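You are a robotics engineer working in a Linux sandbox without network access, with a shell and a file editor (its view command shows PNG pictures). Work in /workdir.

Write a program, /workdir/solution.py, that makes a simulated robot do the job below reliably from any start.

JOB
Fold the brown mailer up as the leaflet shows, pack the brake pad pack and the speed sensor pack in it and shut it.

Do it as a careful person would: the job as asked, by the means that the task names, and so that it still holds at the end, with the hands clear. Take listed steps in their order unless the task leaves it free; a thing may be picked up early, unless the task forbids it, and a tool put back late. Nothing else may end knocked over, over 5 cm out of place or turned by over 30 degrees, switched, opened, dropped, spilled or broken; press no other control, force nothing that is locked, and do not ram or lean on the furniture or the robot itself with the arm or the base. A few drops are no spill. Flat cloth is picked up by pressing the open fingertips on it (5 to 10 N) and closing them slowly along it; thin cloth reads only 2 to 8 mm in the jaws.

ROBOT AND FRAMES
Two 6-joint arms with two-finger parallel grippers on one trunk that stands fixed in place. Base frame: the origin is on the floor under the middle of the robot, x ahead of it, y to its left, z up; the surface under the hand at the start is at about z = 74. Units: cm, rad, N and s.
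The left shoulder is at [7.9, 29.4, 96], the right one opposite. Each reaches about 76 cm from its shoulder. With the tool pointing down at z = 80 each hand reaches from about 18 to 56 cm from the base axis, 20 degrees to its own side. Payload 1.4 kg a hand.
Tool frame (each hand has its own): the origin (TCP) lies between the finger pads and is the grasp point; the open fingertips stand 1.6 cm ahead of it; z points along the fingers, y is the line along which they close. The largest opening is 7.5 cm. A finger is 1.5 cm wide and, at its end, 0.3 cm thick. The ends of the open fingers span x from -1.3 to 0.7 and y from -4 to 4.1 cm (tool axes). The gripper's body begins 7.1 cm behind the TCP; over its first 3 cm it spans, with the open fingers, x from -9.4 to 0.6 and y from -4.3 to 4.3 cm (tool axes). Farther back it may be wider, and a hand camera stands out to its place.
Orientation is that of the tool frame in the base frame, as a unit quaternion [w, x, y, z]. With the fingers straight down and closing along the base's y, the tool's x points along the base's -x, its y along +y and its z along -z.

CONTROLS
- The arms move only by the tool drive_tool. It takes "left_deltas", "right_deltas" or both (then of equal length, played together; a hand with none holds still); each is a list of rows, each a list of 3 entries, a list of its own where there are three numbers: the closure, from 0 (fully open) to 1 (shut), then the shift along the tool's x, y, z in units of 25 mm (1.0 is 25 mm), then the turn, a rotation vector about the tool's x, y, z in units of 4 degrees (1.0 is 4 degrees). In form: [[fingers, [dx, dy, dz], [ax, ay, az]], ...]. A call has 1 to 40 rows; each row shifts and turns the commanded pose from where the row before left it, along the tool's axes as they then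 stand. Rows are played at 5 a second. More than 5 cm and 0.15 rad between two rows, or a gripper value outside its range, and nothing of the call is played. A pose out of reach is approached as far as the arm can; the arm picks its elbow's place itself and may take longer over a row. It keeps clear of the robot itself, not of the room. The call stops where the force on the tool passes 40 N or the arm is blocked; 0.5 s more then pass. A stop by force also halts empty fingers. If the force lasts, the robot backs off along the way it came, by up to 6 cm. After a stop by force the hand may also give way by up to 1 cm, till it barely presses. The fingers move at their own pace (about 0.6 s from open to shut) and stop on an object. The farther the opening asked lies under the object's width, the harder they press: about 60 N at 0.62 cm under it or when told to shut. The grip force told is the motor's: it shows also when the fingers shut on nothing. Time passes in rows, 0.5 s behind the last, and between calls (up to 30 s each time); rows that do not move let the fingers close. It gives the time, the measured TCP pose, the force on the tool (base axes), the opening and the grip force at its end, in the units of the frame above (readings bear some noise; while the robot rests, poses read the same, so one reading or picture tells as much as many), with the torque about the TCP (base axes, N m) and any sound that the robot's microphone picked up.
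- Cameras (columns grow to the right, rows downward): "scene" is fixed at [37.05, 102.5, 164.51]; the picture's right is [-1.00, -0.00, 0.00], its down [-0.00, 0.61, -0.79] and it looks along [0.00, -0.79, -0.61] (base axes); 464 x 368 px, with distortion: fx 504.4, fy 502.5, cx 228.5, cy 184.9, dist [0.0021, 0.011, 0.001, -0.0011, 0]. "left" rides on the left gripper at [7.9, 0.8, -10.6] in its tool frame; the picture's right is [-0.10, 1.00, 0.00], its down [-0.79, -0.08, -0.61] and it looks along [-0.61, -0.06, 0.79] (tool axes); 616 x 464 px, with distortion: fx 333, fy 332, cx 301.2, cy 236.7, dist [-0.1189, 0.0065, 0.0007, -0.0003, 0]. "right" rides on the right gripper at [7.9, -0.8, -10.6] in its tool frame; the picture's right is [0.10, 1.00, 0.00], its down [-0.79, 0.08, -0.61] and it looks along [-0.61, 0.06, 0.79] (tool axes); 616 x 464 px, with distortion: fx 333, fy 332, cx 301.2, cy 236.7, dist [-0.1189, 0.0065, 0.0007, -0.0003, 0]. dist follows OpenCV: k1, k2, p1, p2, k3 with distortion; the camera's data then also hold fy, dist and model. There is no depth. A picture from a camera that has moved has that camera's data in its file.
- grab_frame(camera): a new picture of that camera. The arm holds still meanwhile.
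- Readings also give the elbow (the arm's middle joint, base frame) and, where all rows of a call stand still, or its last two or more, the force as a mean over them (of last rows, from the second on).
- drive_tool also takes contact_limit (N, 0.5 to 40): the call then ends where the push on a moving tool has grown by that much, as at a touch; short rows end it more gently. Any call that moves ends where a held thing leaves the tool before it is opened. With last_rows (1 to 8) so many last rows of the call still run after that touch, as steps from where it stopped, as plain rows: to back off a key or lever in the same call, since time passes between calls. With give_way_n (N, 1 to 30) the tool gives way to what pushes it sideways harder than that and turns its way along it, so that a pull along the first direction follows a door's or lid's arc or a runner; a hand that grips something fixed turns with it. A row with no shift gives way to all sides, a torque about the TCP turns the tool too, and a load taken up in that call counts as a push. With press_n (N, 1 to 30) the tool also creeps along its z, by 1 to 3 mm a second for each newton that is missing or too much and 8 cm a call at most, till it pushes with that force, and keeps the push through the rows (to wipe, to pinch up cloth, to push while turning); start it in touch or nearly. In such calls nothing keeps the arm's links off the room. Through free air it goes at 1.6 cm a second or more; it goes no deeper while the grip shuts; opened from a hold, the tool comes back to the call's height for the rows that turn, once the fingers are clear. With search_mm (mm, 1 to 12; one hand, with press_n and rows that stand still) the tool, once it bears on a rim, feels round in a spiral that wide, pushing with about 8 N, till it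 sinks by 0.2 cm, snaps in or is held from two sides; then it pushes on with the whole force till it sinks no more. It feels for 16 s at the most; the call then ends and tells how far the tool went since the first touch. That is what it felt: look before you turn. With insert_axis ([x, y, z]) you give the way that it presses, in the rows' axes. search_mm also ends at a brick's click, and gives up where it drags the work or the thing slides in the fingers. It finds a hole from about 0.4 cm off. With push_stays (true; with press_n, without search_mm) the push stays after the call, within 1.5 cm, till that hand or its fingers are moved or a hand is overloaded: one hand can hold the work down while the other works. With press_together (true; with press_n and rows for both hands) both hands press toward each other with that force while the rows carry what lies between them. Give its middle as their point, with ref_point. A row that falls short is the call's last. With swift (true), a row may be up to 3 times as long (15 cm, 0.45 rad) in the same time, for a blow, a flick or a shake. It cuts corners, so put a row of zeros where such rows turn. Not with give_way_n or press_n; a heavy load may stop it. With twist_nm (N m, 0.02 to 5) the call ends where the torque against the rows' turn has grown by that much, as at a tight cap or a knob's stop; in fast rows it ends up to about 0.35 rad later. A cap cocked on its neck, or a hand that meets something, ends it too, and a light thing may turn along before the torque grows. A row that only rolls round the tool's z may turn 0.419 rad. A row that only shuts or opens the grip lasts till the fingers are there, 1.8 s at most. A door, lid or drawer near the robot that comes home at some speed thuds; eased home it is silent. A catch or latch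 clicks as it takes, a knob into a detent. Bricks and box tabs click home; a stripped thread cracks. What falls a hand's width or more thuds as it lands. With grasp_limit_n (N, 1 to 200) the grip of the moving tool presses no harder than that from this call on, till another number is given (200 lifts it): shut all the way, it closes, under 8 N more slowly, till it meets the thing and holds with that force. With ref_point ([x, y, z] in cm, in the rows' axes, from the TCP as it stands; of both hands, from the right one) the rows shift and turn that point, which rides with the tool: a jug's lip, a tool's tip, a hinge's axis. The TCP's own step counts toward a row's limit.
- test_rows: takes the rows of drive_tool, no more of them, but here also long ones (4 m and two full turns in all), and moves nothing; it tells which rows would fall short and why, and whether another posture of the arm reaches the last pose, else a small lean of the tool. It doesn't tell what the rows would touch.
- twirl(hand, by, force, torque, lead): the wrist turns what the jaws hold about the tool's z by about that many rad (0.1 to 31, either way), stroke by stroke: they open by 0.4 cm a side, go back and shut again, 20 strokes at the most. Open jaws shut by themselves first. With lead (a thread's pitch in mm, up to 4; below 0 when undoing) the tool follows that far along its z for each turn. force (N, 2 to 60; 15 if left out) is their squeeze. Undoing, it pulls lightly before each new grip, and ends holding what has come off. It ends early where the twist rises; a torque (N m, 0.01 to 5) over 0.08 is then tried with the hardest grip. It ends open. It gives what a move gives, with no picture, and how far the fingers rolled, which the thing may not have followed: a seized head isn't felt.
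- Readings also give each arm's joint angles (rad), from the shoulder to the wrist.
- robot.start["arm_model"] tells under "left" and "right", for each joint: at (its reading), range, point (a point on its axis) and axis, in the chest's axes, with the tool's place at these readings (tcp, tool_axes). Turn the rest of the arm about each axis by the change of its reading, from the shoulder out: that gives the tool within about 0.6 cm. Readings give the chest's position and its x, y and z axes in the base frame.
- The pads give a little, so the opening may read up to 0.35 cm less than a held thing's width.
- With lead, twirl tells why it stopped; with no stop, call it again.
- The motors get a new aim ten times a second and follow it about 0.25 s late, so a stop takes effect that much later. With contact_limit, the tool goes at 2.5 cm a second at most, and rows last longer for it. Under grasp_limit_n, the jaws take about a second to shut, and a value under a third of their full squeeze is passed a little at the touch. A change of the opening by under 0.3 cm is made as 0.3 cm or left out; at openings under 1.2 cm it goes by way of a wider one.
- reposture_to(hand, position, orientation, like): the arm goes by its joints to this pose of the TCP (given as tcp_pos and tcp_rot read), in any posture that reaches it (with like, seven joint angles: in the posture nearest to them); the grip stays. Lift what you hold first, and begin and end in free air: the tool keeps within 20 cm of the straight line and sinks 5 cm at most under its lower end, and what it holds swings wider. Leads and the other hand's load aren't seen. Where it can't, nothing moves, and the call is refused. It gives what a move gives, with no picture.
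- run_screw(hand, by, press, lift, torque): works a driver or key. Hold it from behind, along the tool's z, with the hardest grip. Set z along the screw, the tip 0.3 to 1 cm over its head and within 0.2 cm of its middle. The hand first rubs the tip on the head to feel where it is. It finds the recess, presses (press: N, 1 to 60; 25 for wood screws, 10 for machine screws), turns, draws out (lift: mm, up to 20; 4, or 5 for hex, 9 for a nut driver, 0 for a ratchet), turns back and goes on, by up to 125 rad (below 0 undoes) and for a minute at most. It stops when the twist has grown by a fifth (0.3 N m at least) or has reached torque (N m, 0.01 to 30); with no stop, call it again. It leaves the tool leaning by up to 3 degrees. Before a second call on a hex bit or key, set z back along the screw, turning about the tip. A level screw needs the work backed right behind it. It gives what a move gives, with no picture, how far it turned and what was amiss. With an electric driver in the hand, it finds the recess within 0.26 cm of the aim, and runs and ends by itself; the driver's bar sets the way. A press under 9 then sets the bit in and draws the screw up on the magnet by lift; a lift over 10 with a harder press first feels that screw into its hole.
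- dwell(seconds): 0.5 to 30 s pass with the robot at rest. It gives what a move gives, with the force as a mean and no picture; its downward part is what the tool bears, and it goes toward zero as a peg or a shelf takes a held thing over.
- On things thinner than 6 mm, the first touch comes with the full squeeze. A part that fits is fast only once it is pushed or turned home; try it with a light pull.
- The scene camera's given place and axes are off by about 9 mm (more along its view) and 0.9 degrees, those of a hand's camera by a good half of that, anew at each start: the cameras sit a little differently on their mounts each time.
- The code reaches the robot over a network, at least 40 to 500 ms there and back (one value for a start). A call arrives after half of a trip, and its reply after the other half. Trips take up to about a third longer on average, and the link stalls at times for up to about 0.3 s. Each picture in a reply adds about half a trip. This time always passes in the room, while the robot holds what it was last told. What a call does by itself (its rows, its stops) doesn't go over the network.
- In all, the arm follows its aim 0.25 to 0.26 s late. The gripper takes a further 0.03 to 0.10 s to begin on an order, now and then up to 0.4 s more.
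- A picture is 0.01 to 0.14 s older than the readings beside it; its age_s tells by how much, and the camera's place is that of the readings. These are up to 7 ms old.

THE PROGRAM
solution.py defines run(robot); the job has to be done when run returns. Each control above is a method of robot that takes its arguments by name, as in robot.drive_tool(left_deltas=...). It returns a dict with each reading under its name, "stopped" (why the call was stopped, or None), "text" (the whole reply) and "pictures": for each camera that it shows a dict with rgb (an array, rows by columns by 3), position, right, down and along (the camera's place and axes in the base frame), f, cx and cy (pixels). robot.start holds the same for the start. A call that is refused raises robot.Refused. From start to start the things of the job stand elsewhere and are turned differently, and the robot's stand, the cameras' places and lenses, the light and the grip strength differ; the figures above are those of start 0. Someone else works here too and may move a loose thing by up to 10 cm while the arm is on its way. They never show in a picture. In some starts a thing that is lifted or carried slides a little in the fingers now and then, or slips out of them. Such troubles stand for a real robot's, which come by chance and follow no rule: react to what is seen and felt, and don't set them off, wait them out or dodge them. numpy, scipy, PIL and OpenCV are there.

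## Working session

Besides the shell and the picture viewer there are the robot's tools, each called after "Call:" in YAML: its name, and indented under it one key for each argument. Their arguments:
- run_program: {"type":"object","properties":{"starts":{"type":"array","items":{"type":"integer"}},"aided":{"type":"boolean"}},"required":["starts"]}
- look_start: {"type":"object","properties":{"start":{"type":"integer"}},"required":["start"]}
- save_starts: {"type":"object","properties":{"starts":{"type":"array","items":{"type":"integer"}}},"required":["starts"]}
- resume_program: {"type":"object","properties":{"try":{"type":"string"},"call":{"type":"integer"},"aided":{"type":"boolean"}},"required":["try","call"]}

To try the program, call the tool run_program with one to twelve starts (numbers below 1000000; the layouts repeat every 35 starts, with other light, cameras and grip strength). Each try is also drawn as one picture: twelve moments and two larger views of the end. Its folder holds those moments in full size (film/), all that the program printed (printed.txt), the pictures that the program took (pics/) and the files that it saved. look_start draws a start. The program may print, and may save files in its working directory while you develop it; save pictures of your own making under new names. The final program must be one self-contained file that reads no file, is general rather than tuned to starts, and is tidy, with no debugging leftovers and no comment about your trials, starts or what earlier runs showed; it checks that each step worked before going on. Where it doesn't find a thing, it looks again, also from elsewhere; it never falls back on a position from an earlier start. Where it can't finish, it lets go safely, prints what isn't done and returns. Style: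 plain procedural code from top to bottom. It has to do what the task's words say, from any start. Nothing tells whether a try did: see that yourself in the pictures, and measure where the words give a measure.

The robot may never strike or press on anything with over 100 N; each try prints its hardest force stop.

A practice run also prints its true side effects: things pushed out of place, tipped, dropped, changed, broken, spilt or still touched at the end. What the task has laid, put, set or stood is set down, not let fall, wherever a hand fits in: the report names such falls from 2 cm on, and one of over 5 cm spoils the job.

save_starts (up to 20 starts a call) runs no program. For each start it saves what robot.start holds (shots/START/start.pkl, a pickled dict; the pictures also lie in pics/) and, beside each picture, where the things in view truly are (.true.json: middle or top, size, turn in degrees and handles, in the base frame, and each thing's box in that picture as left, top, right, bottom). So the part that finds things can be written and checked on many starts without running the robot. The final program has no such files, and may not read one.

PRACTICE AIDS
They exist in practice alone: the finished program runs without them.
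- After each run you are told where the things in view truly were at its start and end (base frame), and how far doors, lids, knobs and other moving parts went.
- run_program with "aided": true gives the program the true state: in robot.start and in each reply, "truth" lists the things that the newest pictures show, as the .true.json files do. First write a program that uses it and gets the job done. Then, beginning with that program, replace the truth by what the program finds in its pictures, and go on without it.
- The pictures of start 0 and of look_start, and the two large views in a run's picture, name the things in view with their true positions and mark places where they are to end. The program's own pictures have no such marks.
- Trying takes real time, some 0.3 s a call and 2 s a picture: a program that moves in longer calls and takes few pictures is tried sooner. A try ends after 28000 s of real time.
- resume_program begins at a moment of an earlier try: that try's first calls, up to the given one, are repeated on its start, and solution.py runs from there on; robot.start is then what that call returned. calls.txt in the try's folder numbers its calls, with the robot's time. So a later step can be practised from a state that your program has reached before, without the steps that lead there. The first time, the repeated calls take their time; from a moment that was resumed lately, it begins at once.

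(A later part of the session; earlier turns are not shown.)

```bash
cd /workdir; cat src/f_cam.py src/g_hands.py
```

```text
# ---------------------------------------------------------------- cameras

BRAKE, SENSOR = "brake pad pack", "speed sensor pack"
PACKS = {BRAKE: np.array([7.5, 4.8, 1.7]), SENSOR: np.array([8.5, 4.5, 1.7])}


def project(view, points):
    d = (np.asarray(points, float) - view["p"]) @ view["R"]
    depth = np.maximum(d[..., 2], 1e-3)
    x, y = d[..., 0] / depth, d[..., 1] / depth
    k1, k2, p1, p2 = view["dist"][:4]
    r2 = np.minimum(x * x + y * y, 2.6)
    k = 1 + k1 * r2 + k2 * r2 * r2
    u = view["f"] * (x * k + 2 * p1 * x * y + p2 * (r2 + 2 * x * x)) + view["cx"]
    v = view["fy"] * (y * k + p1 * (r2 + 2 * y * y) + 2 * p2 * x * y) + view["cy"]
    return np.clip(np.stack([u, v], -1), -1e4, 1e4)


def rays_through(view, uv):
    """The rays through pixels, in the camera's axes."""
    lens = np.array([[view["f"], 0, view["cx"]], [0, view["fy"], view["cy"]], [0, 0, 1.0]])
    flat = cv2.undistortPoints(np.asarray(uv, float).reshape(-1, 1, 2), lens, view["dist"])[:, 0]
    return np.c_[flat, np.ones(len(flat))]


def sample(image, uv, outside=0.0):
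    uv = np.asarray(uv, np.float32)
    if not uv.size:
        return uv[..., 0]
    return cv2.remap(image, uv[..., 0], uv[..., 1], cv2.INTER_LINEAR, borderValue=outside).reshape(uv.shape[:-1])


def mount(hand, errors):
    """The hand camera's place and axes in the tool frame."""
    along = unit([-0.609, -0.059 * SIDE[hand], 0.791])
    R = frame(along, [-0.097 * SIDE[hand], 0.995, 0.0])
    return np.array([7.9, 0.8 * SIDE[hand], -10.6]) + errors[6:9], spin(errors[9:12]) @ R


def camera_pose(view, errors):
    p, R = true_pose(view["hand"], view["q"], view["lag"], errors)
    at, axes = mount(view["hand"], errors)
    return p + R @ at, R @ axes


def arms_in(view):
    """Where the hand's own fingers and the other arm hide things in a picture."""
    hand, other = view["hand"], S[OTHER[view["hand"]]]
    at, axes = mount(hand, S[hand]["errors"])
    p, R = forward(hand, view["q"])
    own = (dict(view, p=p + R @ at, R=R @ axes), *arm_balls(hand, view["q"], view["opening"]), 0.3, LIMBS[:3])
    others = (view, *arm_balls(OTHER[hand], other["q"] + deflection(other["q"], other["errors"]), other["opening"]), 1.0, LIMBS)
    mask, angles = np.zeros(view["layers"].shape[1:], np.uint8), np.arange(8) * np.pi / 4
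    for eye, centres, radii, margin, limbs in (own, others):
        ring = np.c_[np.cos(angles), np.sin(angles)] @ eye["R"][:, :2].T
        for limb in limbs:
            limb = limb[(centres[limb] - eye["p"]) @ eye["R"][:, 2] > 3]
            if len(limb):
                uv = project(eye, centres[limb, None] + (radii[limb, None, None] + margin) * ring)
                cv2.fillConvexPoly(mask, cv2.convexHull(uv.reshape(-1, 2).astype(np.int32)), 1)
    return mask


def view_of(hand, picture):
    """A picture as layers of light, yellow and red, with the arm's posture and what the arms hide."""
    arm = S[hand]
    image = np.log(cv2.GaussianBlur(np.asarray(picture["rgb"], np.float32), (0, 0), 0.7) + 8)
    view = {"hand": hand, "q": arm["q"], "lag": arm["lag"], "opening": arm["opening"],
            "layers": np.stack([image.mean(2), image[..., 1] - image[..., 2], image[..., 0] - image[..., 1]]),
            "f": picture["f"], "fy": picture.get("fy", picture["f"]), "cx": picture["cx"], "cy": picture["cy"],
            "dist": np.array(picture.get("dist", [0.0] * 5), float)}
    coarse = view["layers"][:, ::4, ::4]
    arm["whites"].append(np.median(coarse[:, coarse[0] >= np.percentile(coarse[0], 85)], axis=1))
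    view["p"], view["R"] = camera_pose(view, arm["errors"])
    view["hidden"] = arms_in(view)
    return developed(view)


def developed(view):
    """Sets a view's colours against the table's white, and marks where it shows card."""
    whites = np.array(S[view["hand"]]["whites"])
    white = np.median(whites[whites[:, 0] > whites[:, 0].max() - 0.4], axis=0)
    light, yellow, red = view["layers"] - white[:, None, None]
    card = np.clip(yellow / 0.3, 0, 1) * ((red > -0.03) & (red < 0.65))
    paints = {BRAKE: opened((red - yellow > 0.33) & (light > -1.8), 2), SENSOR: opened((yellow < -0.25) & (red < -0.1), 2)}
    hidden = np.any([view["hidden"]] + [hull_of(largest(grown(paint, 7))) | grown(paint, 7) for paint in paints.values()], 0)
    clear = (~hidden | (cv2.erode(card, np.ones((3, 3))) > 0.6)).astype(np.float32)
    grid = np.mgrid[4:light.shape[1]:9, 4:light.shape[0]:9].reshape(2, -1).T
    votes = np.clip(3 * sample(card, grid) - 1.5, -0.5, 0.5) * sample(clear, grid)
    view["p"], view["R"] = camera_pose(view, S[view["hand"]]["errors"])
    return dict(view, light=light, yellow=yellow, red=red, card=card, paints=paints, clear=clear,
                rays=rays_through(view, grid[votes != 0]), votes=votes[votes != 0])


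def look(hand):
    """A view from a hand's camera, once its arm is at rest."""
    for _ in range(3):
        picture = S["robot"].grab_frame(camera=hand)["pictures"][hand]
        p, R = forward(hand, S[hand]["q"])
        if np.linalg.norm(picture["position"] - p - R @ mount(hand, ERROR_MEAN)[0]) < 0.45:
            break
        wait(0.6)
    return view_of(hand, picture)


# ---------------------------------------------------------------- following the mailer in the pictures

def bounds_table():
    """The planes that bound the panels (owner, normal, limit), and points along their edges (owner, place, two normals)."""
    planes, edges = [], []
    for k, panel in enumerate(PANELS.values()):
        planes += [(k, *normal, 0, limit) for normal, limit in zip(panel["normals"], panel["limits"])]
        planes += [(k, 0, 0, 1, 2 * MID), (k, 0, 0, -1, 0)]
        for a, b, normal in zip(panel["corners"], np.roll(panel["corners"], -1, 0), panel["normals"]):
            count = int(np.linalg.norm(b - a) / 0.7)
            edges += [(k, *(a + (b - a) * (i + 0.5) / count), MID + face * MID, *normal, 0, 0, 0, face) for i in range(count) for face in (1, -1)]
    return np.array(planes), np.array(edges)


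PLANES, EDGES = bounds_table()
LINEAGE = np.eye(len(PANELS))
for _index, _panel in enumerate(PANELS.values()):
    if _panel["parent"]:
        LINEAGE[_index] += LINEAGE[list(PANELS).index(_panel["parent"])]
FOLDS = slice(3, 3 + len(PANELS))
ERRORS = {hand: slice(FOLDS.stop + k * len(ERROR_MEAN), FOLDS.stop + (k + 1) * len(ERROR_MEAN)) for k, hand in enumerate(HANDS)}
# How far joints and camera may be off in one picture alone, and how far an arm's errors may change between two looks.
JITTER = np.r_[0.001 + 0.5 * BACKLASH, [0.03] * 3, [0.0005] * 3]
DRIFT = np.r_[[0.0015] * 6, [0.0001] * 10, [0.05] * 3, [0.0001] * 3]


def placed(box, folds):
    """The panels' turns and shifts in the base frame."""
    origin, B = box_frame(box)
    places = list(folded(folds).values())[1:]
    return B @ np.array([R for R, _ in places]), origin + np.array([t for _, t in places]) @ B.T


def first_hits(eye, rays, R, t):
    """Which panel each ray from the eye meets first (-1: none), and at what multiple of its length."""
    owner = PLANES[:, 0].astype(int)
    normals = np.einsum("pij,pj->pi", R[owner], PLANES[:, 1:4])
    slope = (normals @ rays.T + 1e-12).astype(np.float32)
    at = (PLANES[:, 4] + ((t[owner] - eye) * normals).sum(1)).astype(np.float32)[:, None] / slope
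    spans = [(np.where(slope[owner == k] < 0, at[owner == k], 0).max(0), np.where(slope[owner == k] < 0, 1e9, at[owner == k]).min(0)) for k in range(len(R))]
    depth = np.array([np.where(enter < leave, enter, 1e9) for enter, leave in spans])
    return np.where(depth.min(0) < 1e9, depth.argmin(0), -1), depth.min(0)


def seen_edges(view, R, t):
    """The points of the panels' edges that should show in a picture."""
    owner = EDGES[:, 0].astype(int)
    points, side, face = np.einsum("nij,nkj->kni", R[owner], EDGES[:, 1:].reshape(-1, 3, 3))
    points = points + t[owner]
    rays, along, uv = points - view["p"], np.cross(side, face), project(view, points)
    out = np.cross(along, rays)
    keep = ((side * rays).sum(1) * (face * rays).sum(1) < 0) & (np.linalg.norm(out, axis=1) > 0.3 * np.linalg.norm(rays, axis=1))
    keep &= (rays @ view["R"][:, 2] > 3) & (sample(view["clear"], uv) > 0.9)
    out *= (np.sign((out * (side + face)).sum(1)) / np.linalg.norm(out, axis=1))[:, None]
    owner, points, rays, along, uv, out = [a[keep] for a in (owner, points, rays, along, uv, out)]
    pixel = rays @ view["R"][:, 2:] / view["f"]
    inside = first_hits(view["p"], rays - 0.7 * pixel * out, R, t)[0]
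    outside, beyond = first_hits(view["p"], rays + (3 * pixel + 0.1) * out, R, t)
    level = (np.abs((R[outside, :, 2] * R[owner, :, 2]).sum(1)) > 0.9) & (np.abs(((points - t[outside]) * R[outside, :, 2]).sum(1) - MID) < 0.6)
    keep = (inside == owner) & ((outside < 0) | (~level & ((beyond - 1) * np.linalg.norm(rays, axis=1) > -0.8)))
    across = (project(view, points + 0.01 * along) - uv)[:, ::-1] * [1, -1]
    across /= np.linalg.norm(across, axis=1)[:, None]
    gain = ((project(view, points + 0.01 * out) - uv) * across).sum(1)[:, None] / 0.01
    edges = dict(owner=owner, points=points, uv=uv, across=across * np.sign(gain), pull=out * np.abs(gain), rim=outside < 0)
    return {key: value[keep] for key, value in edges.items()}


def find_edges(view, edges, span):
    """How many pixels off its place each edge is found within a span, and how plain it is (0 to 1)."""
    steps = np.linspace(-1, 1, 33) * np.reshape(span, (-1, 1))
    half = np.maximum(1.5, np.reshape(span, (-1, 1)) / 16)
    inner, outer = [edges["uv"][:, None] + (steps + shift)[..., None] * edges["across"][:, None] for shift in (-half, half)]
    card, clear = sample(view["card"], inner), sample(view["clear"], 2 * outer - inner) * sample(view["clear"], inner)
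    rim = card - sample(view["card"], outer)
    shade = np.abs(sample(view["light"], inner) - sample(view["light"], outer)) * card * sample(view["card"], outer)
    plain = np.where(edges["rim"][:, None], rim, np.tanh(shade / 0.25)) * clear
    best = (plain * np.exp(-np.linspace(-1, 1, 33) ** 2)).argmax(1)[:, None]
    top, steps = np.take_along_axis(plain, best, 1), np.broadcast_to(steps, plain.shape)
    weight = np.maximum(plain - 0.6 * top, 1e-9) * (np.abs(steps - np.take_along_axis(steps, best, 1)) < 1.6 * half)
    return (weight * steps).sum(1) / weight.sum(1), np.clip(top[:, 0], 0, 1)


def likeness(views, box, folds, fine=True):
    """How well a state of the mailer explains some pictures."""
    R, t = placed(box, folds)
    total = 0.0
    for view in views:
        pick = slice(None, None, 1 if fine else 4)
        total += view["votes"][pick] @ (first_hits(view["p"], view["rays"][pick] @ view["R"].T, R, t)[0] >= 0)
        if fine:
            total += (find_edges(view, seen_edges(view, R, t), 2.5)[1] - 0.4).sum()
    return total


def belief():
    return np.r_[S["box"], [S["folds"][name] for name in PANELS], S["left"]["errors"], S["right"]["errors"]]


def believe(x, spread):
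    S.update(box=x[:3].copy(), folds=dict(zip(PANELS, np.maximum(x[FOLDS], 0))), spread=spread)
    for hand in HANDS:
        S[hand]["errors"] = x[ERRORS[hand]].copy()


def slopes(view, errors, edges, box, R, t):
    """How the edges move in a picture with the mailer's pose, its folds and the arm's errors."""
    pull, points = edges["pull"], edges["points"]
    if "slopes" not in view:
        moved = [camera_pose(view, errors + 1e-4 * e) for e in np.eye(len(errors))]
        view["slopes"] = np.array([np.r_[p - view["p"], unspin(axes @ view["R"].T)] for p, axes in moved]).T / 1e-4
    hinges = t + np.einsum("kij,kj->ki", R, [panel["crease"] for panel in PANELS.values()])
    axes = np.einsum("kij,kj->ki", R, [panel["axis"] for panel in PANELS.values()])
    by_fold = np.einsum("nki,ki->nk", np.cross(points[:, None] - hinges, pull[:, None]), axes) * LINEAGE[edges["owner"]]
    by_heading = np.cross(points - box_frame(box)[0], pull)[:, 2]
    return np.c_[pull[:, :2], np.radians(np.c_[by_heading, by_fold])], -np.c_[pull, np.cross(points - view["p"], pull)] @ view["slopes"]


def fit(views, start, spread):
    """Fits the mailer and the arms' errors to the edges in some pictures, from a belief and its spread.

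    Gives the new belief, its spread, and the share of the mailer's outline that was found in its place.
    """
    size = len(start)
    prior = np.diag(np.r_[np.zeros(size), np.tile(JITTER, len(views))] ** 2)
    prior[:size, :size] = spread
    weights, change = np.linalg.inv(prior), np.zeros(len(prior))
    for shrink in (1, 0.55, 0.3, 0.15, 0.07, 0, 0):
        x = start + change[:size]
        R, t = placed(x[:3], dict(zip(PANELS, x[FOLDS])))
        rows = []
        for k, view in enumerate(views):
            own = slice(size + len(JITTER) * k, size + len(JITTER) * (k + 1))
            errors = x[ERRORS[view["hand"]]].copy()
            errors[:len(JITTER)] += change[own]
            view["p"], view["R"] = camera_pose(view, errors)
            edges = seen_edges(view, R, t)
            J = np.zeros((len(edges["rim"]), len(prior)))
            J[:, :FOLDS.stop], by_error = slopes(view, errors, edges, x[:3], R, t)
            J[:, ERRORS[view["hand"]]], J[:, own] = by_error, by_error[:, :len(JITTER)]
            span = np.maximum(shrink * np.minimum(2.5 * np.sqrt(((J @ prior) * J).sum(1)), 60), 3.5)
            off, plain = find_edges(view, edges, span)
            noise = np.hypot(np.maximum(0.7, span / 4), 0.06 * np.linalg.norm(edges["pull"], axis=1)) * np.where(edges["rim"], 1, 1.8)
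            rows.append(np.c_[off, noise, (plain > 0.3) & (edges["rim"] | (span < 8)), edges["rim"], J])
        rows = np.concatenate(rows)
        (off, noise, used, rim), J = rows[:, :4].T, rows[:, 4:]
        step = np.zeros(len(prior))
        for _ in range(4):
            w = used / (noise ** 2 + (off - J @ step) ** 2) / 4
            information = J.T @ (J * w[:, None]) + weights
            step = np.linalg.solve(information, J.T @ (w * off) - weights @ change)
        change += step
    found = (rim * used * (np.abs(off - J @ step) < 2 * noise)).sum()
    return start + change[:size], np.linalg.inv(information)[:size, :size], found / (rim.sum() + 10)


def loosened(stir, worked=()):
    """The belief's spread after the mailer may have been stirred, and some creases have been worked."""
    bends = [0.2 if name == "base" else stir * min(0.4 + S["folds"][name] / 8, 3) for name in PANELS]
    spread = S["spread"] + np.diag(np.r_[stir * np.array([0.7, 0.7, 2.5]), bends, DRIFT, DRIFT] ** 2)
    for creases in worked:
        together = 10.0 * np.isin(list(PANELS), creases)
        spread[FOLDS, FOLDS] += np.outer(together, together)
    return spread


def searched(views, x):
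    """The belief with the mailer wherever, near its last place, it covers the most card in some pictures."""
    x, folds = x.copy(), dict(zip(PANELS, x[FOLDS]))
    for step, reach in ((np.array([3.5, 3.5, 15]), (4, 4, 2)), (np.array([1.2, 1.2, 5]), (2, 2, 2))):
        boxes = x[:3] + step * (np.array(list(np.ndindex(*[2 * n + 1 for n in reach]))) - reach)
        x[:3] = max(boxes, key=lambda box: likeness(views, box, folds, fine=False))
    return x


def track(views, worked=None, stir=1.0):
    """Updates the belief from some pictures; each crease that was worked is sought among some angles. Says whether they fit."""
    worked = worked or {}
    start, spread = belief(), loosened(stir, worked)
    for lost in (False, True):
        if lost:
            for view in views:
                view["p"], view["R"] = camera_pose(view, S[view["hand"]]["errors"])
            start, spread = searched(views, start), loosened(2.0, worked)
        x, after, share = fit(views, start, spread)
        if any(len(angles) for angles in worked.values()):
            folds = dict(zip(PANELS, x[FOLDS]))
            for creases, angles in worked.items():
                trials = [folds] + [dict(folds, **{name: angle for name in np.atleast_1d(creases).tolist()}) for angle in angles]
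                folds = max(trials, key=lambda trial: likeness(views, x[:3], trial))
            x, after, share = fit(views, np.r_[x[:3], list(folds.values()), start[FOLDS.stop:]], spread)
        S["share"] = share
        if share > 0.6:
            believe(x, after)
            return True
    return False


FINGER_ENDS = np.array([[0.45, -3.9, TIP], [0.45, 3.9, TIP]])


def fit_fingers(hand, views):
    """Corrects the camera's place on a hand by where the open fingers end in its pictures, in which only they stay dark."""
    def ends_at(errors):
        return project(dict(views[0], **dict(zip("pR", mount(hand, errors)))), FINGER_ENDS).ravel()

    gray, ends = np.exp(np.percentile([view["light"] for view in views], 90, axis=0)).astype(np.float32), []
    for u, v in ends_at(ERROR_MEAN).reshape(2, 2).astype(int):
        patch = cv2.resize(gray[v - 55:v + 75, u - 55:u + 55], None, fx=4, fy=4)
        ground, finger = np.percentile(patch, [70, 4])
        mask = cv2.morphologyEx((patch < finger + 0.45 * (ground - finger)).astype(np.uint8), cv2.MORPH_OPEN, np.ones((9, 9)))
        _, labels, stats, _ = cv2.connectedComponentsWithStats(mask)
        rows, columns = np.nonzero(labels == 1 + stats[1:, 4].argmax())
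        ends += [u - 55.5 + (columns[rows < rows.min() + 10].mean() + 0.5) / 4, v - 55.5 + rows.min() / 4]
    errors, spread, J = S[hand]["errors"], S["spread"], np.zeros((4, len(S["spread"])))
    J[:, ERRORS[hand]] = np.array([ends_at(errors + 1e-4 * e) - ends_at(errors) for e in np.eye(len(errors))]).T / 1e-4
    gain = spread @ J.T @ np.linalg.inv(J @ spread @ J.T + 0.6 ** 2 * np.eye(4))
    believe(belief() + gain @ (ends - ends_at(errors)), spread - gain @ J @ spread)


# ---------------------------------------------------------------- what every step needs

ALL = tuple(PANELS)
MARK = {1: "+", -1: "-"}


def posture_stop(hand, q):
    """The stop of an open hand at a posture that is given for the left arm, and mirrored for the right."""
    p, R = true_pose(hand, np.array(q) * [SIDE[hand], 1, 1, 1, SIDE[hand], SIDE[hand]])
    return stop(p + TIP * R[:, 2], R, JAW)


def withdraw(hands=HANDS):
    """Takes hands to where they are out of the way and their cameras see the mailer."""
    for hand in hands:
        rest = posture_stop(hand, [0.45 + SIDE[hand] * np.clip(S["box"][1], -25, 25) / 45, 0.36, 1.85, 1.29, -1.03, 1.1])
        if np.linalg.norm(pose_of(hand)[0] - rest["tip"]) > 4:
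            travel(hand, rest)


def free_hands():
    return [hand for hand in HANDS if np.linalg.norm(S[hand]["force"]) < 3]


def observe(worked=None, stir=1.0):
    """Brings the belief up to date with a picture from each hand that bears no load. Says whether they fit."""
    return track([look(hand) for hand in free_hands()], worked, stir)


def views_round(count):
    """Views of the mailer from postures that differ as much as they can."""
    views = []
    for hand in HANDS:
        withdraw([OTHER[hand]])
        options = [(R, 0, -15 * R[:, 2]) for R, _ in pokes([1, 0], range(0, 360, 30), (0, 25, 50), 0)]
        way, taken = [stop([0, 2, 4], opening=JAW)], [S[hand]["q"]]
        plans, other = rate(hand, way, options, 999), standing(OTHER[hand])
        goals = [in_room(plan, way)[0] for plan in plans
                 if plan["score"] > 0.9 and gap_between(plan["balls"], plan["radii"], other["balls"], plan["radii"])[0] > 6]
        postures = np.array([inverse(hand, goal["tip"], goal["R"])[0] for goal in goals])
        for _ in range(count if goals else 0):
            k = np.linalg.norm((postures[:, None] - taken) * [2, 2, 2, 1, 1, 0.4], axis=2).min(1).argmax()
            taken.append(postures[k])
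            travel(hand, goals[k])
            views.append(look(hand))
    withdraw()
    return views


def go(plan, way):
    if not move(plan["hand"], in_room(plan, way)):
        raise Hitch("the %s hand was held up" % plan["hand"])


def approach(plan, first):
    """The chosen hand comes to a stop and makes sure from there where the mailer is."""
    travel(plan["hand"], in_room(plan, [first])[0])
    before = S["box"].copy()
    if not observe(stir=0.5) or np.abs((S["box"] - before) * [1, 1, 0.3]).max() > 2.5:
        raise Hitch("the mailer is not where it was")


def follow(plan, way):
    approach(plan, way[0])
    go(plan, way[1:])


def press(plan, force):
    """Sets a closed hand on its spot and keeps it pressing there."""
    follow(plan, [stop([0, 0, 4]), stop([0, 0, 1.1], exact=0.25), stop([0, 0, 0.3], step=0.3), stop([0, 0, 0.3], force=-force * UP)])


def let_go(hand, opening=0.0):
    """Takes the load off a hand, opens it if asked, and draws it back along its fingers or upward."""
    tip, R = pose_of(hand)
    move(hand, [stop(tip, R, S[hand]["asked"])])
    if opening:
        jaws(hand, opening, 3)
    away = -R[:, 2] if opening else unit(UP - R[:, 2])
    for back in (6.5, 4, 2):
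        if joints_for(hand, tip + back * away - TIP * R[:, 2], R)[1] > 0:
            return move(hand, [stop(tip + back * away, R, S[hand]["asked"], step=2)])


def hands_off():
    """Sets down what is carried, and lets go of everything."""
    S.pop("hold", None)
    for hand in sorted(HANDS, key=lambda hand: np.linalg.norm(S[hand]["force"])):
        tip, R = pose_of(hand)
        if S[hand]["load"] and S[hand]["squeeze"] > 8:
            for height in np.arange(tip[2] - 1, TABLE, -1):
                lower = stop([*tip[:2], height], R, S[hand]["asked"], step=0.5, near=1.2)
                if joints_for(hand, lower["tip"] - TIP * R[:, 2], R)[1] < 0 or not move(hand, [lower]):
                    break
        S[hand]["load"] = 0.0
        if tip[2] < TABLE + 22:
            let_go(hand, np.clip(S[hand]["asked"] + 1.4, 3, JAW))


def take_stock(worked):
    """Looks at what a step has done, if need be from other sides."""
    withdraw(free_hands())
    if not observe(worked):
        hands_off()
        anywhere = {name: range(0, 121, 8) for name in ALL[1:]}
        if not track(views_round(3), {**worked, **anywhere}, 2.0):
            raise Hitch("the mailer is not to be seen")


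def achieve(what, done, step, worked=None, tries=4):
    """Repeats a step until the pictures show that it is done; worked names the creases that it bends."""
    for _ in range(tries):
        if done():
            return
        try:
            step()
        except Hitch as hitch:
            print("%s: %s" % (what, hitch))
            hands_off()
        take_stock(worked or {})
        dev_step(what)
    if not done():
        raise Hitch("could not " + what)


def riding(name, point, folds, **more):
    """A stop that rides on a panel."""
    R, t = folded(dict(S["folds"], **folds))[name]
    return stop(R @ np.asarray(point, float) + t, R, folds=folds, **more)
```

```bash
cd /workdir; cat src/h_find.py src/i_packs.py src/j_place.py
```

```text
# ---------------------------------------------------------------- finding things

def from_above(views):
    """Maps of the table's plane: light, yellow, red, card, and whether it was seen."""
    total = np.zeros((5,) + GRID.shape[:2])
    for view in views:
        uv, rays = project(view, GRID), GRID - view["p"]
        ahead = rays @ view["R"][:, 2] > 0.55 * np.linalg.norm(rays, axis=-1)
        weight = ahead * (sample(view["clear"], uv) > 0.99) * (40 / np.linalg.norm(rays, axis=-1)) ** 6
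        total += weight * np.array([sample(view[layer], uv) for layer in ("light", "yellow", "red", "card")] + [1 + 0 * weight])
    return total / (total[4] + 1e-9)


def look_round(headings):
    """Views from high up; each arm turns outward through some headings for as long as it sees the table go on."""
    def high(hand, heading, pitch):
        return posture_stop(hand, [heading, -0.2 * pitch, 1.68 - 0.6 * pitch, 1.46 - 0.2 * pitch, 0, 0])

    for hand in sorted(HANDS, key=lambda hand: SIDE[hand] * pose_of(hand)[0][1]):
        travel(hand, high(hand, headings[0], 0))
    views = []
    for hand in HANDS:
        for k, heading in enumerate(headings):
            ahead = ([6, 30] + np.outer(range(25, 50), [np.cos(heading), np.sin(heading)])) * [1, SIDE[hand]]
            light, _, _, _, seen = from_above(views)
            if k and np.mean(((light > -0.9) * seen)[cell(ahead)]) < 0.25:
                break
            for pitch in (0.36, 0) if k % 2 else (0, 0.36):
                travel(hand, high(hand, heading, pitch))
                views.append(look(hand))
    return [developed(view) for view in views]


def find_blank(views):
    """The pose at which the flat blank's shape covers the most card, and how well it matches there."""
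    _, _, _, card, seen = from_above(views)
    votes, found = (np.clip(4 * card - 2, -1, 1) * seen).astype(np.float32), []
    for heading in range(-180, 180, 4):
        shape = np.zeros((260, 260), np.float32)
        for panel in PANELS.values():
            corners = panel["corners"] @ turn("z", heading)[:2, :2].T
            cv2.fillPoly(shape, [(4 * corners[:, ::-1] + 130).astype(np.int32)], 1)
        shape = cv2.resize(shape, (65, 65), interpolation=cv2.INTER_AREA)
        match = cv2.filter2D(votes, -1, shape, borderType=cv2.BORDER_CONSTANT) / shape.sum()
        found.append((match.max(), *GRID.reshape(-1, 3)[match.argmax(), :2], heading))
    return np.array(max(found)[1:]), max(found)[0]


def map_table(views):
    """Notes how far each place is inside the table's edge, and how far from things that are no part of the job."""
    light, yellow, red, _, seen = from_above(views)
    blank = np.min([gap for _, gap in gaps_to_card(to_mailer(GRID), FLAT)], 0) < 2.5
    plain = (light > -0.5) & (seen > 0.5) & (np.hypot(yellow, red) < 0.09)
    S["inside"] = -distance_out(hull_of(largest(opened(plain | blank & (yellow > 0.2), 5))))
    foreign = opened(~blank & (yellow > 0.12) & (yellow > red), 2)
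    count, labels = cv2.connectedComponents(grown(foreign, 13).astype(np.uint8))
    things = [hull_of(foreign & (labels == k)) for k in range(1, count) if foreign[labels == k].sum() > 40]
    S["apart"] = distance_out(np.any(things + [0 * blank], 0)) - 4


def sight_pack(name, view, floor=TABLE, slack=0.1):
    """A pack's pose from the outline of its colour in a view, with by how many cm that misses."""
    pixels = np.argwhere(view["paints"][name])[:, ::-1]
    if len(pixels) < 40:
        return {"miss": 99}
    rays = rays_through(view, pixels) @ view["R"].T
    places = view["p"] + rays * ((floor + 1.5 - view["p"][2]) / np.minimum(rays[:, 2:], -0.01))
    near = (np.linalg.norm(places - view["p"], axis=1) < 90) & ((S["inside"][cell(places)] > -3) | (floor > TABLE))
    near &= near.any() and np.linalg.norm(places - np.median(places[near], 0), axis=1) < 9
    if near.sum() < 40:
        return {"miss": 99}
    ways = np.array([np.cos(np.arange(24) * np.pi / 12), np.sin(np.arange(24) * np.pi / 12)])
    extent, middle = (pixels[near] @ ways).max(0) - 0.4, places[near].mean(0)
    pixel, sights = np.linalg.norm(middle - view["p"]) / view["f"], []

    def misses(x, size):
        corners = (np.array(list(np.ndindex(2, 2, 2))) - [0.5, 0.5, 0]) * size @ turn("z", x[3]).T + x[:3]
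        return np.r_[((project(view, corners) @ ways).max(0) - extent) * pixel, 0.2 * (x[2] - floor) / slack]

    for size in (PACKS[name], PACKS[name][[0, 2, 1]]):
        for yaw in (0, 60, 120):
            best = least_squares(misses, [*middle[:2], floor, yaw], x_scale=[1, 1, 1, 15], max_nfev=15, args=(size,))
            sights.append({"at": best.x[:3], "yaw": best.x[3], "size": size, "miss": np.sqrt(np.mean(best.fun ** 2)) + pixel + 0.1 * (size[2] > 2)})
    return min(sights, key=lambda sight: sight["miss"])


def note_pack(name, views):
    """Notes where a pack lies, if one of some views shows it well; else it counts as lost."""
    sight = min([sight_pack(name, view) for view in views], key=lambda sight: sight["miss"])
    S["packs"].pop(name, None)
    if sight["miss"] < 0.8:
        S["packs"][name] = sight
    return name in S["packs"]


SWEEPS = ((-0.8, -0.05, 0.7), (-0.45, 0.3, 1.05, 1.8))


def survey():
    """Finds the blank, the table and the packs, and with the blank as a gauge the arms' errors."""
    views, unknown = [], S["spread"]
    for headings in SWEEPS:
        views += look_round(headings)
        S["box"], match = find_blank(views)
        S["spread"] = unknown
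        if match > 0.35 and track(views, stir=2.5):
            for hand in HANDS:
                fit_fingers(hand, [view for view in views if view["hand"] == hand])
            views = [developed(view) for view in views]
            map_table(views)
            if all([note_pack(name, views) for name in PACKS]):
                return
        S["box"] = np.array([200.0, 0, 0])
    raise Hitch("could not find the mailer and both packs")


# ---------------------------------------------------------------- the packs

def at_pack(x, y, yaw, height, **more):
    """The stop of a hand over a pack that lies, in the mailer's frame, with its length along a heading."""
    return stop([x, y, 0.45 + height], turn("z", yaw - 90), sway=0.03, **more)


def pose_in_mailer(pack):
    return np.r_[to_mailer(pack["at"])[:2], pack["yaw"] - S["box"][2]]


def find_pack(name):
    """Makes sure that a pack's place is known, by looking from here or else from elsewhere."""
    if name in S["packs"] or note_pack(name, [look(hand) for hand in HANDS]) or note_pack(name, views_round(2)):
        return
    if not any(note_pack(name, look_round(headings)) for headings in SWEEPS):
        raise Hitch("the %s is not to be seen" % name)


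def taking_way(name, pose, height):
    width, more = S["packs"][name]["size"][1], dict(grip=(name,), touch=("base",))
    gape = min(width + 2.6, JAW)
    return [at_pack(*pose, 7, opening=gape), at_pack(*pose, 2.6, opening=gape, exact=0.25, **more),
            at_pack(*pose, 0.1, opening=gape, step=0.4, pause=0.2, near=1.1, **more), at_pack(*pose, 0.1, opening=width - 0.55, rows=4, pause=0.2, **more),
            at_pack(*pose, height, opening=width - 0.55, **more)]


def putting_way(name, pose, floor, height):
    width, more = PACKS[name][1] if name not in S["packs"] else S["packs"][name]["size"][1], dict(grip=(name,), touch=("base",))
    way = [at_pack(*pose, z, opening=width - 0.55, exact=0.25, **more) for z in (height, floor + 1.1)]
    way[1]["near"] = 1.2
    way.append(at_pack(*pose, floor, opening=width - 0.55, step=0.4, **more))
    return way + [at_pack(*pose, z, opening=width + 0.9, **more) for z in (floor, floor + 1, max(height, 8))]


def plan_carry(name, goals, height):
    """How a hand takes a pack to the first of some goals (x, y, heading, floor) that it can: (plan, turn, goal), or None."""
    start, options = pose_in_mailer(S["packs"][name]), straddles([1, 0, 0], range(-45, 46, 5))
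    takes = [(half, taking_way(name, start + [0, 0, half], height)) for half in (0, 180)]
    takes = [(half, way) for half, way in takes if any(rate(hand, way, options, 1) for hand in HANDS)]
    for goal in goals if takes else []:
        plans = [(best_plan(way + putting_way(name, goal[:3], goal[3], height), options), half, goal) for half, way in takes]
        plans = [plan for plan in plans if plan[0] and plan[0]["score"] > 0.15]
        if plans:
            return max(plans, key=lambda plan: plan[0]["score"] - plan[0]["cost"])


def carry_pack(name, plan, half, goal, height):
    """Takes a pack, as it is seen from above it, and sets it down, as it is seen in the hand."""
    hand, expected = plan["hand"], pose_in_mailer(S["packs"][name]) + [0, 0, half]
    dev_plan(plan)
    travel(hand, in_room(plan, taking_way(name, expected, height))[0])
    if not note_pack(name, [look(hand)]):
        raise Hitch("the pack is not where it was")
    change = pose_in_mailer(S["packs"][name]) - expected
    change[2] = wrap(2 * change[2]) / 2
    if np.abs(change * [1, 1, 0.2]).max() > 3:
        raise Hitch("the pack has moved")
    take, put = taking_way(name, expected + change, height), putting_way(name, goal[:3], goal[3], height)
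    del S["packs"][name]
    go(plan, take[1:-1])
    if abs(S[hand]["opening"] - take[-1]["opening"] - 0.4) > 0.7 or S[hand]["squeeze"] < 8:
        raise Hitch("the fingers did not close on the pack")
    S[hand]["load"] = 3.5
    go(plan, take[-1:])
    if height > 5:
        travel(hand, in_room(plan, put)[0])
        view = look(hand)
        track([view, look(OTHER[hand])])
        tip = pose_of(hand)[0]
        sight = sight_pack(name, developed(view), tip[2] - 0.55, 0.5)
        slid = to_mailer(sight["at"]) - to_mailer(tip) + [0, 0, 0.55] if sight["miss"] < 0.5 else np.zeros(3)
        dev_note("slid", slid, sight)
        put = [dict(s, tip=s["tip"] - np.clip(slid, [0, -3, -1], [0, 3, 0])) for s in put]
    go(plan, put[:1])
    if S[hand]["squeeze"] < 8:
        raise Hitch("the pack has slipped out")
    go(plan, put[1:3])
    S[hand]["load"] = 0.0
    go(plan, [dict(put[3], rows=3)] + put[4:])
    note_pack(name, [look(hand)])


def pull_pack(name):
    """A fingertip on a pack that no hand can take draws it nearer and turns it."""
    pack = S["packs"][name]
    hand = "left" if pack["at"][1] > 0 else "right"
    toward = np.array([36, 22 * SIDE[hand], TABLE]) - pack["at"]
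    toward, top = (toward * min(1, 11 / np.linalg.norm(toward))) @ box_frame(S["box"])[1], to_mailer(pack["at"]) + [0, 0, pack["size"][2]]
    end = turn("z", pose_in_mailer(pack)[2])[:, 0]
    top, more = top + 1.5 * end * np.sign(end @ toward), dict(grip=(name,))
    way = [stop(top + 6 * UP), stop(top + UP, exact=0.3, **more), stop(top, step=0.3, **more), stop(top, force=-5 * UP, **more),
           stop(top + toward, force=3 * unit(toward) - 5 * UP, step=0.8, **more), stop(top + toward, **more), stop(top + toward + 6 * UP)]
    plan = choose(way, pokes([1, 0], range(0, 360, 30), (0, 20, 35, 50), 0))
    del S["packs"][name]
    go(plan, way[1:] if travel(plan["hand"], in_room(plan, way)[0]) is None else [])


def in_the_way(places):
    """Whether packs at some places would be in the way of the mailer or the hands."""
    return np.min([np.linalg.norm(places[..., :2] - middle, axis=-1) for middle in S["needed"]], 0) < 31


def park(name):
    """Sets a pack aside, where it is out of the way and easy to take again."""
    find_pack(name)
    places, goals = GRID[::3, ::3].reshape(-1, 3), []
    reach = places[:, :2] - np.c_[6 + 0 * places[:, 0], 30 * np.sign(places[:, 1])]
    cost = np.linalg.norm(places - S["packs"][name]["at"], axis=1) / 4 + np.abs(np.linalg.norm(reach, axis=1) - 36)
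    fine = (S["inside"][cell(places)] > 7) & (S["apart"][cell(places)] > 7) & ~in_the_way(places + 0) & (cost < 45) & (places[:, 0] > 8)
    for other, pack in S["packs"].items():
        fine &= (other == name) | (np.linalg.norm(places - pack["at"], axis=1) > 13)
    for shift in ((2.5, 0, 0), (-2.5, 0, 0), (0, 2.5, 0), (0, -2.5, 0)):
        fine &= ~in_the_way(places + shift)
    for k in [k for k in np.argsort(cost) if fine[k]][:60:2]:
        goals.append(np.r_[to_mailer(places[k])[:2], np.degrees(np.arctan2(reach[k, 1], reach[k, 0])) - S["box"][2], 0.0])
    carry = plan_carry(name, goals, 2.8)
    if carry:
        carry_pack(name, *carry, 2.8)
    else:
        pull_pack(name)
    find_pack(name)


def in_box(name):
    return name in S["packs"] and (np.abs(to_mailer(S["packs"][name]["at"])) < [7, 3.2, 2.6]).all()


def put_in(name, side):
    """Lays a pack in one half of the box."""
    find_pack(name)
    if not in_box(name):
        carry = plan_carry(name, [np.array([3.0 * side, 0.3, 90, 0.3])], 9.5)
        if not carry:
            return park(name)
        carry_pack(name, *carry, 9.5)
        find_pack(name)


# ---------------------------------------------------------------- where the mailer is folded

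def corners_of(box, folds):
    R, t = placed(box, folds)
    return np.concatenate([np.c_[panel["corners"], 0 * panel["limits"]] @ R[k].T + t[k] for k, panel in enumerate(PANELS.values())])


def cleared(box):
    """A pose of the mailer, shifted as far as it takes to keep it off other things."""
    for _ in range(12):
        corners = corners_of(box, S["folds"])
        gaps = gap_to_things(corners)
        if gaps.min() > 1.5:
            break
        box = box + np.r_[unit(box[:2] - corners[gaps.argmin(), :2]), 0]
    return box


def change_to(goal):
    return np.r_[goal[:2] - S["box"][:2], wrap(goal[2] - S["box"][2])]


def near_to(goal, slack):
    return np.linalg.norm(change_to(goal) * [1, 1, 0.35]) < slack


def passage(change, count, pivot=(0, 0, 0)):
    """The mailer's poses on its way through a change of place and heading, turning about a point of its own."""
    def swing(heading):
        return np.r_[(turn("z", heading) @ pivot)[:2], 0]

    start = S["box"]
    first, last = start + swing(start[2]), start + change + swing(start[2] + change[2])
    poses = [first + (last - first) * t for t in np.linspace(0, 1, count)]
    return [start] + [cleared(pose - swing(pose[2])) for pose in poses[1:]]


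def walls_can_rise(box):
    """Whether the hands have room to raise the first walls of the blank at a pose."""
    kept = S["box"], S["packs"]
    S["box"], S["packs"] = box, {}
    plans = plan_walls()
    S["box"], S["packs"] = kept
    return bool(plans) and min(plan["score"] for plan in plans) > 0.55


MIDDLE = np.array([0, 6.0, 0])


def choose_places():
    """Picks the pose for the blank's first folds and the place for all the rest, and notes the room that these need."""
    places = GRID[(GRID[..., 0] > 37) & (GRID[..., 0] < 52) & (np.abs(GRID[..., 1]) < 25)][:, :2]
    inside, apart = S["inside"][cell(places)], S["apart"][cell(places)]
    cost = np.abs(places[:, 0] - 42) / 2 + np.abs(places[:, 1]) / 6 + np.maximum(12 - inside, 0) + np.maximum(17 - apart, 0) / 2
    S["home"], trials = np.r_[places[cost.argmin()], -90], []
    for (x, y), room in zip(places, inside):
        for side in (1, -1) if x % 2 == y % 2 == 0 else ():
            box = np.array([x, y, 90 + 58 * side + 1.15 * y])
            crowded = max(2.5 - gap_to_things(corners_of(box, FLAT)).min(), 0) + max(15 - room, 0)
            effort = np.abs(change_to(box) * [0.05, 0.05, 0.02]).sum() + np.linalg.norm(box[:2] - S["home"][:2]) / 5
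            trials.append((crowded + effort + max(-side * y, 0) / 3, *box))
    for _, *box in sorted(trials)[:40:2]:
        if walls_can_rise(np.array(box)):
            middles = [pose[:2] + (turn("z", pose[2]) @ MIDDLE)[:2] for pose in passage(change_to(np.array(box)), 9, MIDDLE)]
            S["needed"] = middles[2:] + [S["home"][:2] + [0, y] for y in (-3, 3)]
            return np.array(box)
    raise Hitch("could not find room to fold the mailer")


SPOTS = np.array([(x * side, y, 0) for x, y in ((18, 0), (12, 0), (11, 8), (11, -8), (5, -8), (4, 3), (9, 17), (4, 24), (3, 14)) for side in (1, -1)], float)


def plan_drag(poses):
    """Where two fingertips press on the blank to take it through some poses; or None."""
    places = np.array([origin + SPOTS @ B.T for origin, B in map(box_frame, poses)])
    borne, options = S["inside"][cell(places)].min(0) > 2.5, []
    across = places[..., 1].mean(0) - places[:, borne, 1].mean()
    for hand in HANDS:
        options.append(holds([(*spot, abs(SIDE[hand] * y - 13) / 40) for spot, y in zip(SPOTS[borne], across[borne]) if SIDE[hand] * y > 4]))
    way = [stop([0, 0, 0.3], force=-7 * UP, box=pose, touch=ALL) for pose in poses]
    plan = all(options) and best_plan(way, options[0], way, options[1], hands=["left"])
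    return plan if plan and plan["score"] > 0.2 else None


def drag_blank(goal):
    """Two fingertips press on the blank and slide it toward a pose, as far as they can in one stroke."""
    change = change_to(goal)
    shares = [(shift, min(turning, 75 / max(abs(change[2]), 1))) for shift in (1, 0.6, 0.3, 0) for turning in (1, 0.6, 0.3, 0.15, 0)]
    for shift, turning in sorted(shares, key=lambda s: np.abs(change * [1 - s[0], 1 - s[0], 0.3 - 0.3 * s[1]]).sum())[:-1]:
        poses = passage(change * [shift, shift, turning], 6, MIDDLE)
        plan = plan_drag(poses)
        if plan:
            break
    else:
        raise Hitch("the hands cannot both reach the blank")
    dev_plan(plan)
    plans, aims = (plan, plan["other"]), {}
    for plan in plans:
        approach(plan, stop([0, 0, 5]))
    for plan in plans:
        go(plan, [stop([0, 0, 1.2]), stop([0, 0, 0.3], step=0.3), stop([0, 0, 0.3], force=-7 * UP)])
    rows = int(np.abs(change * [shift, shift, 0.3 * turning]).sum() / 5) + 2
    for plan in plans:
        way = in_room(plan, [stop([0, 0, 0.3], box=pose, rows=rows) for pose in poses])
        for before, after in zip(way[:-1], way[1:]):
            step = after["tip"] - before["tip"]
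            after["force"] = np.r_[4.2 * step / (np.linalg.norm(step) + 0.2) - 7 * UP, 0, 0, 0]
        aims[plan["hand"]] = against_friction(plan["hand"], route_through(plan["hand"], way[1:]))
    play(aims)
    S["box"] = poses[-1]
    for hand in HANDS:
        let_go(hand)
```

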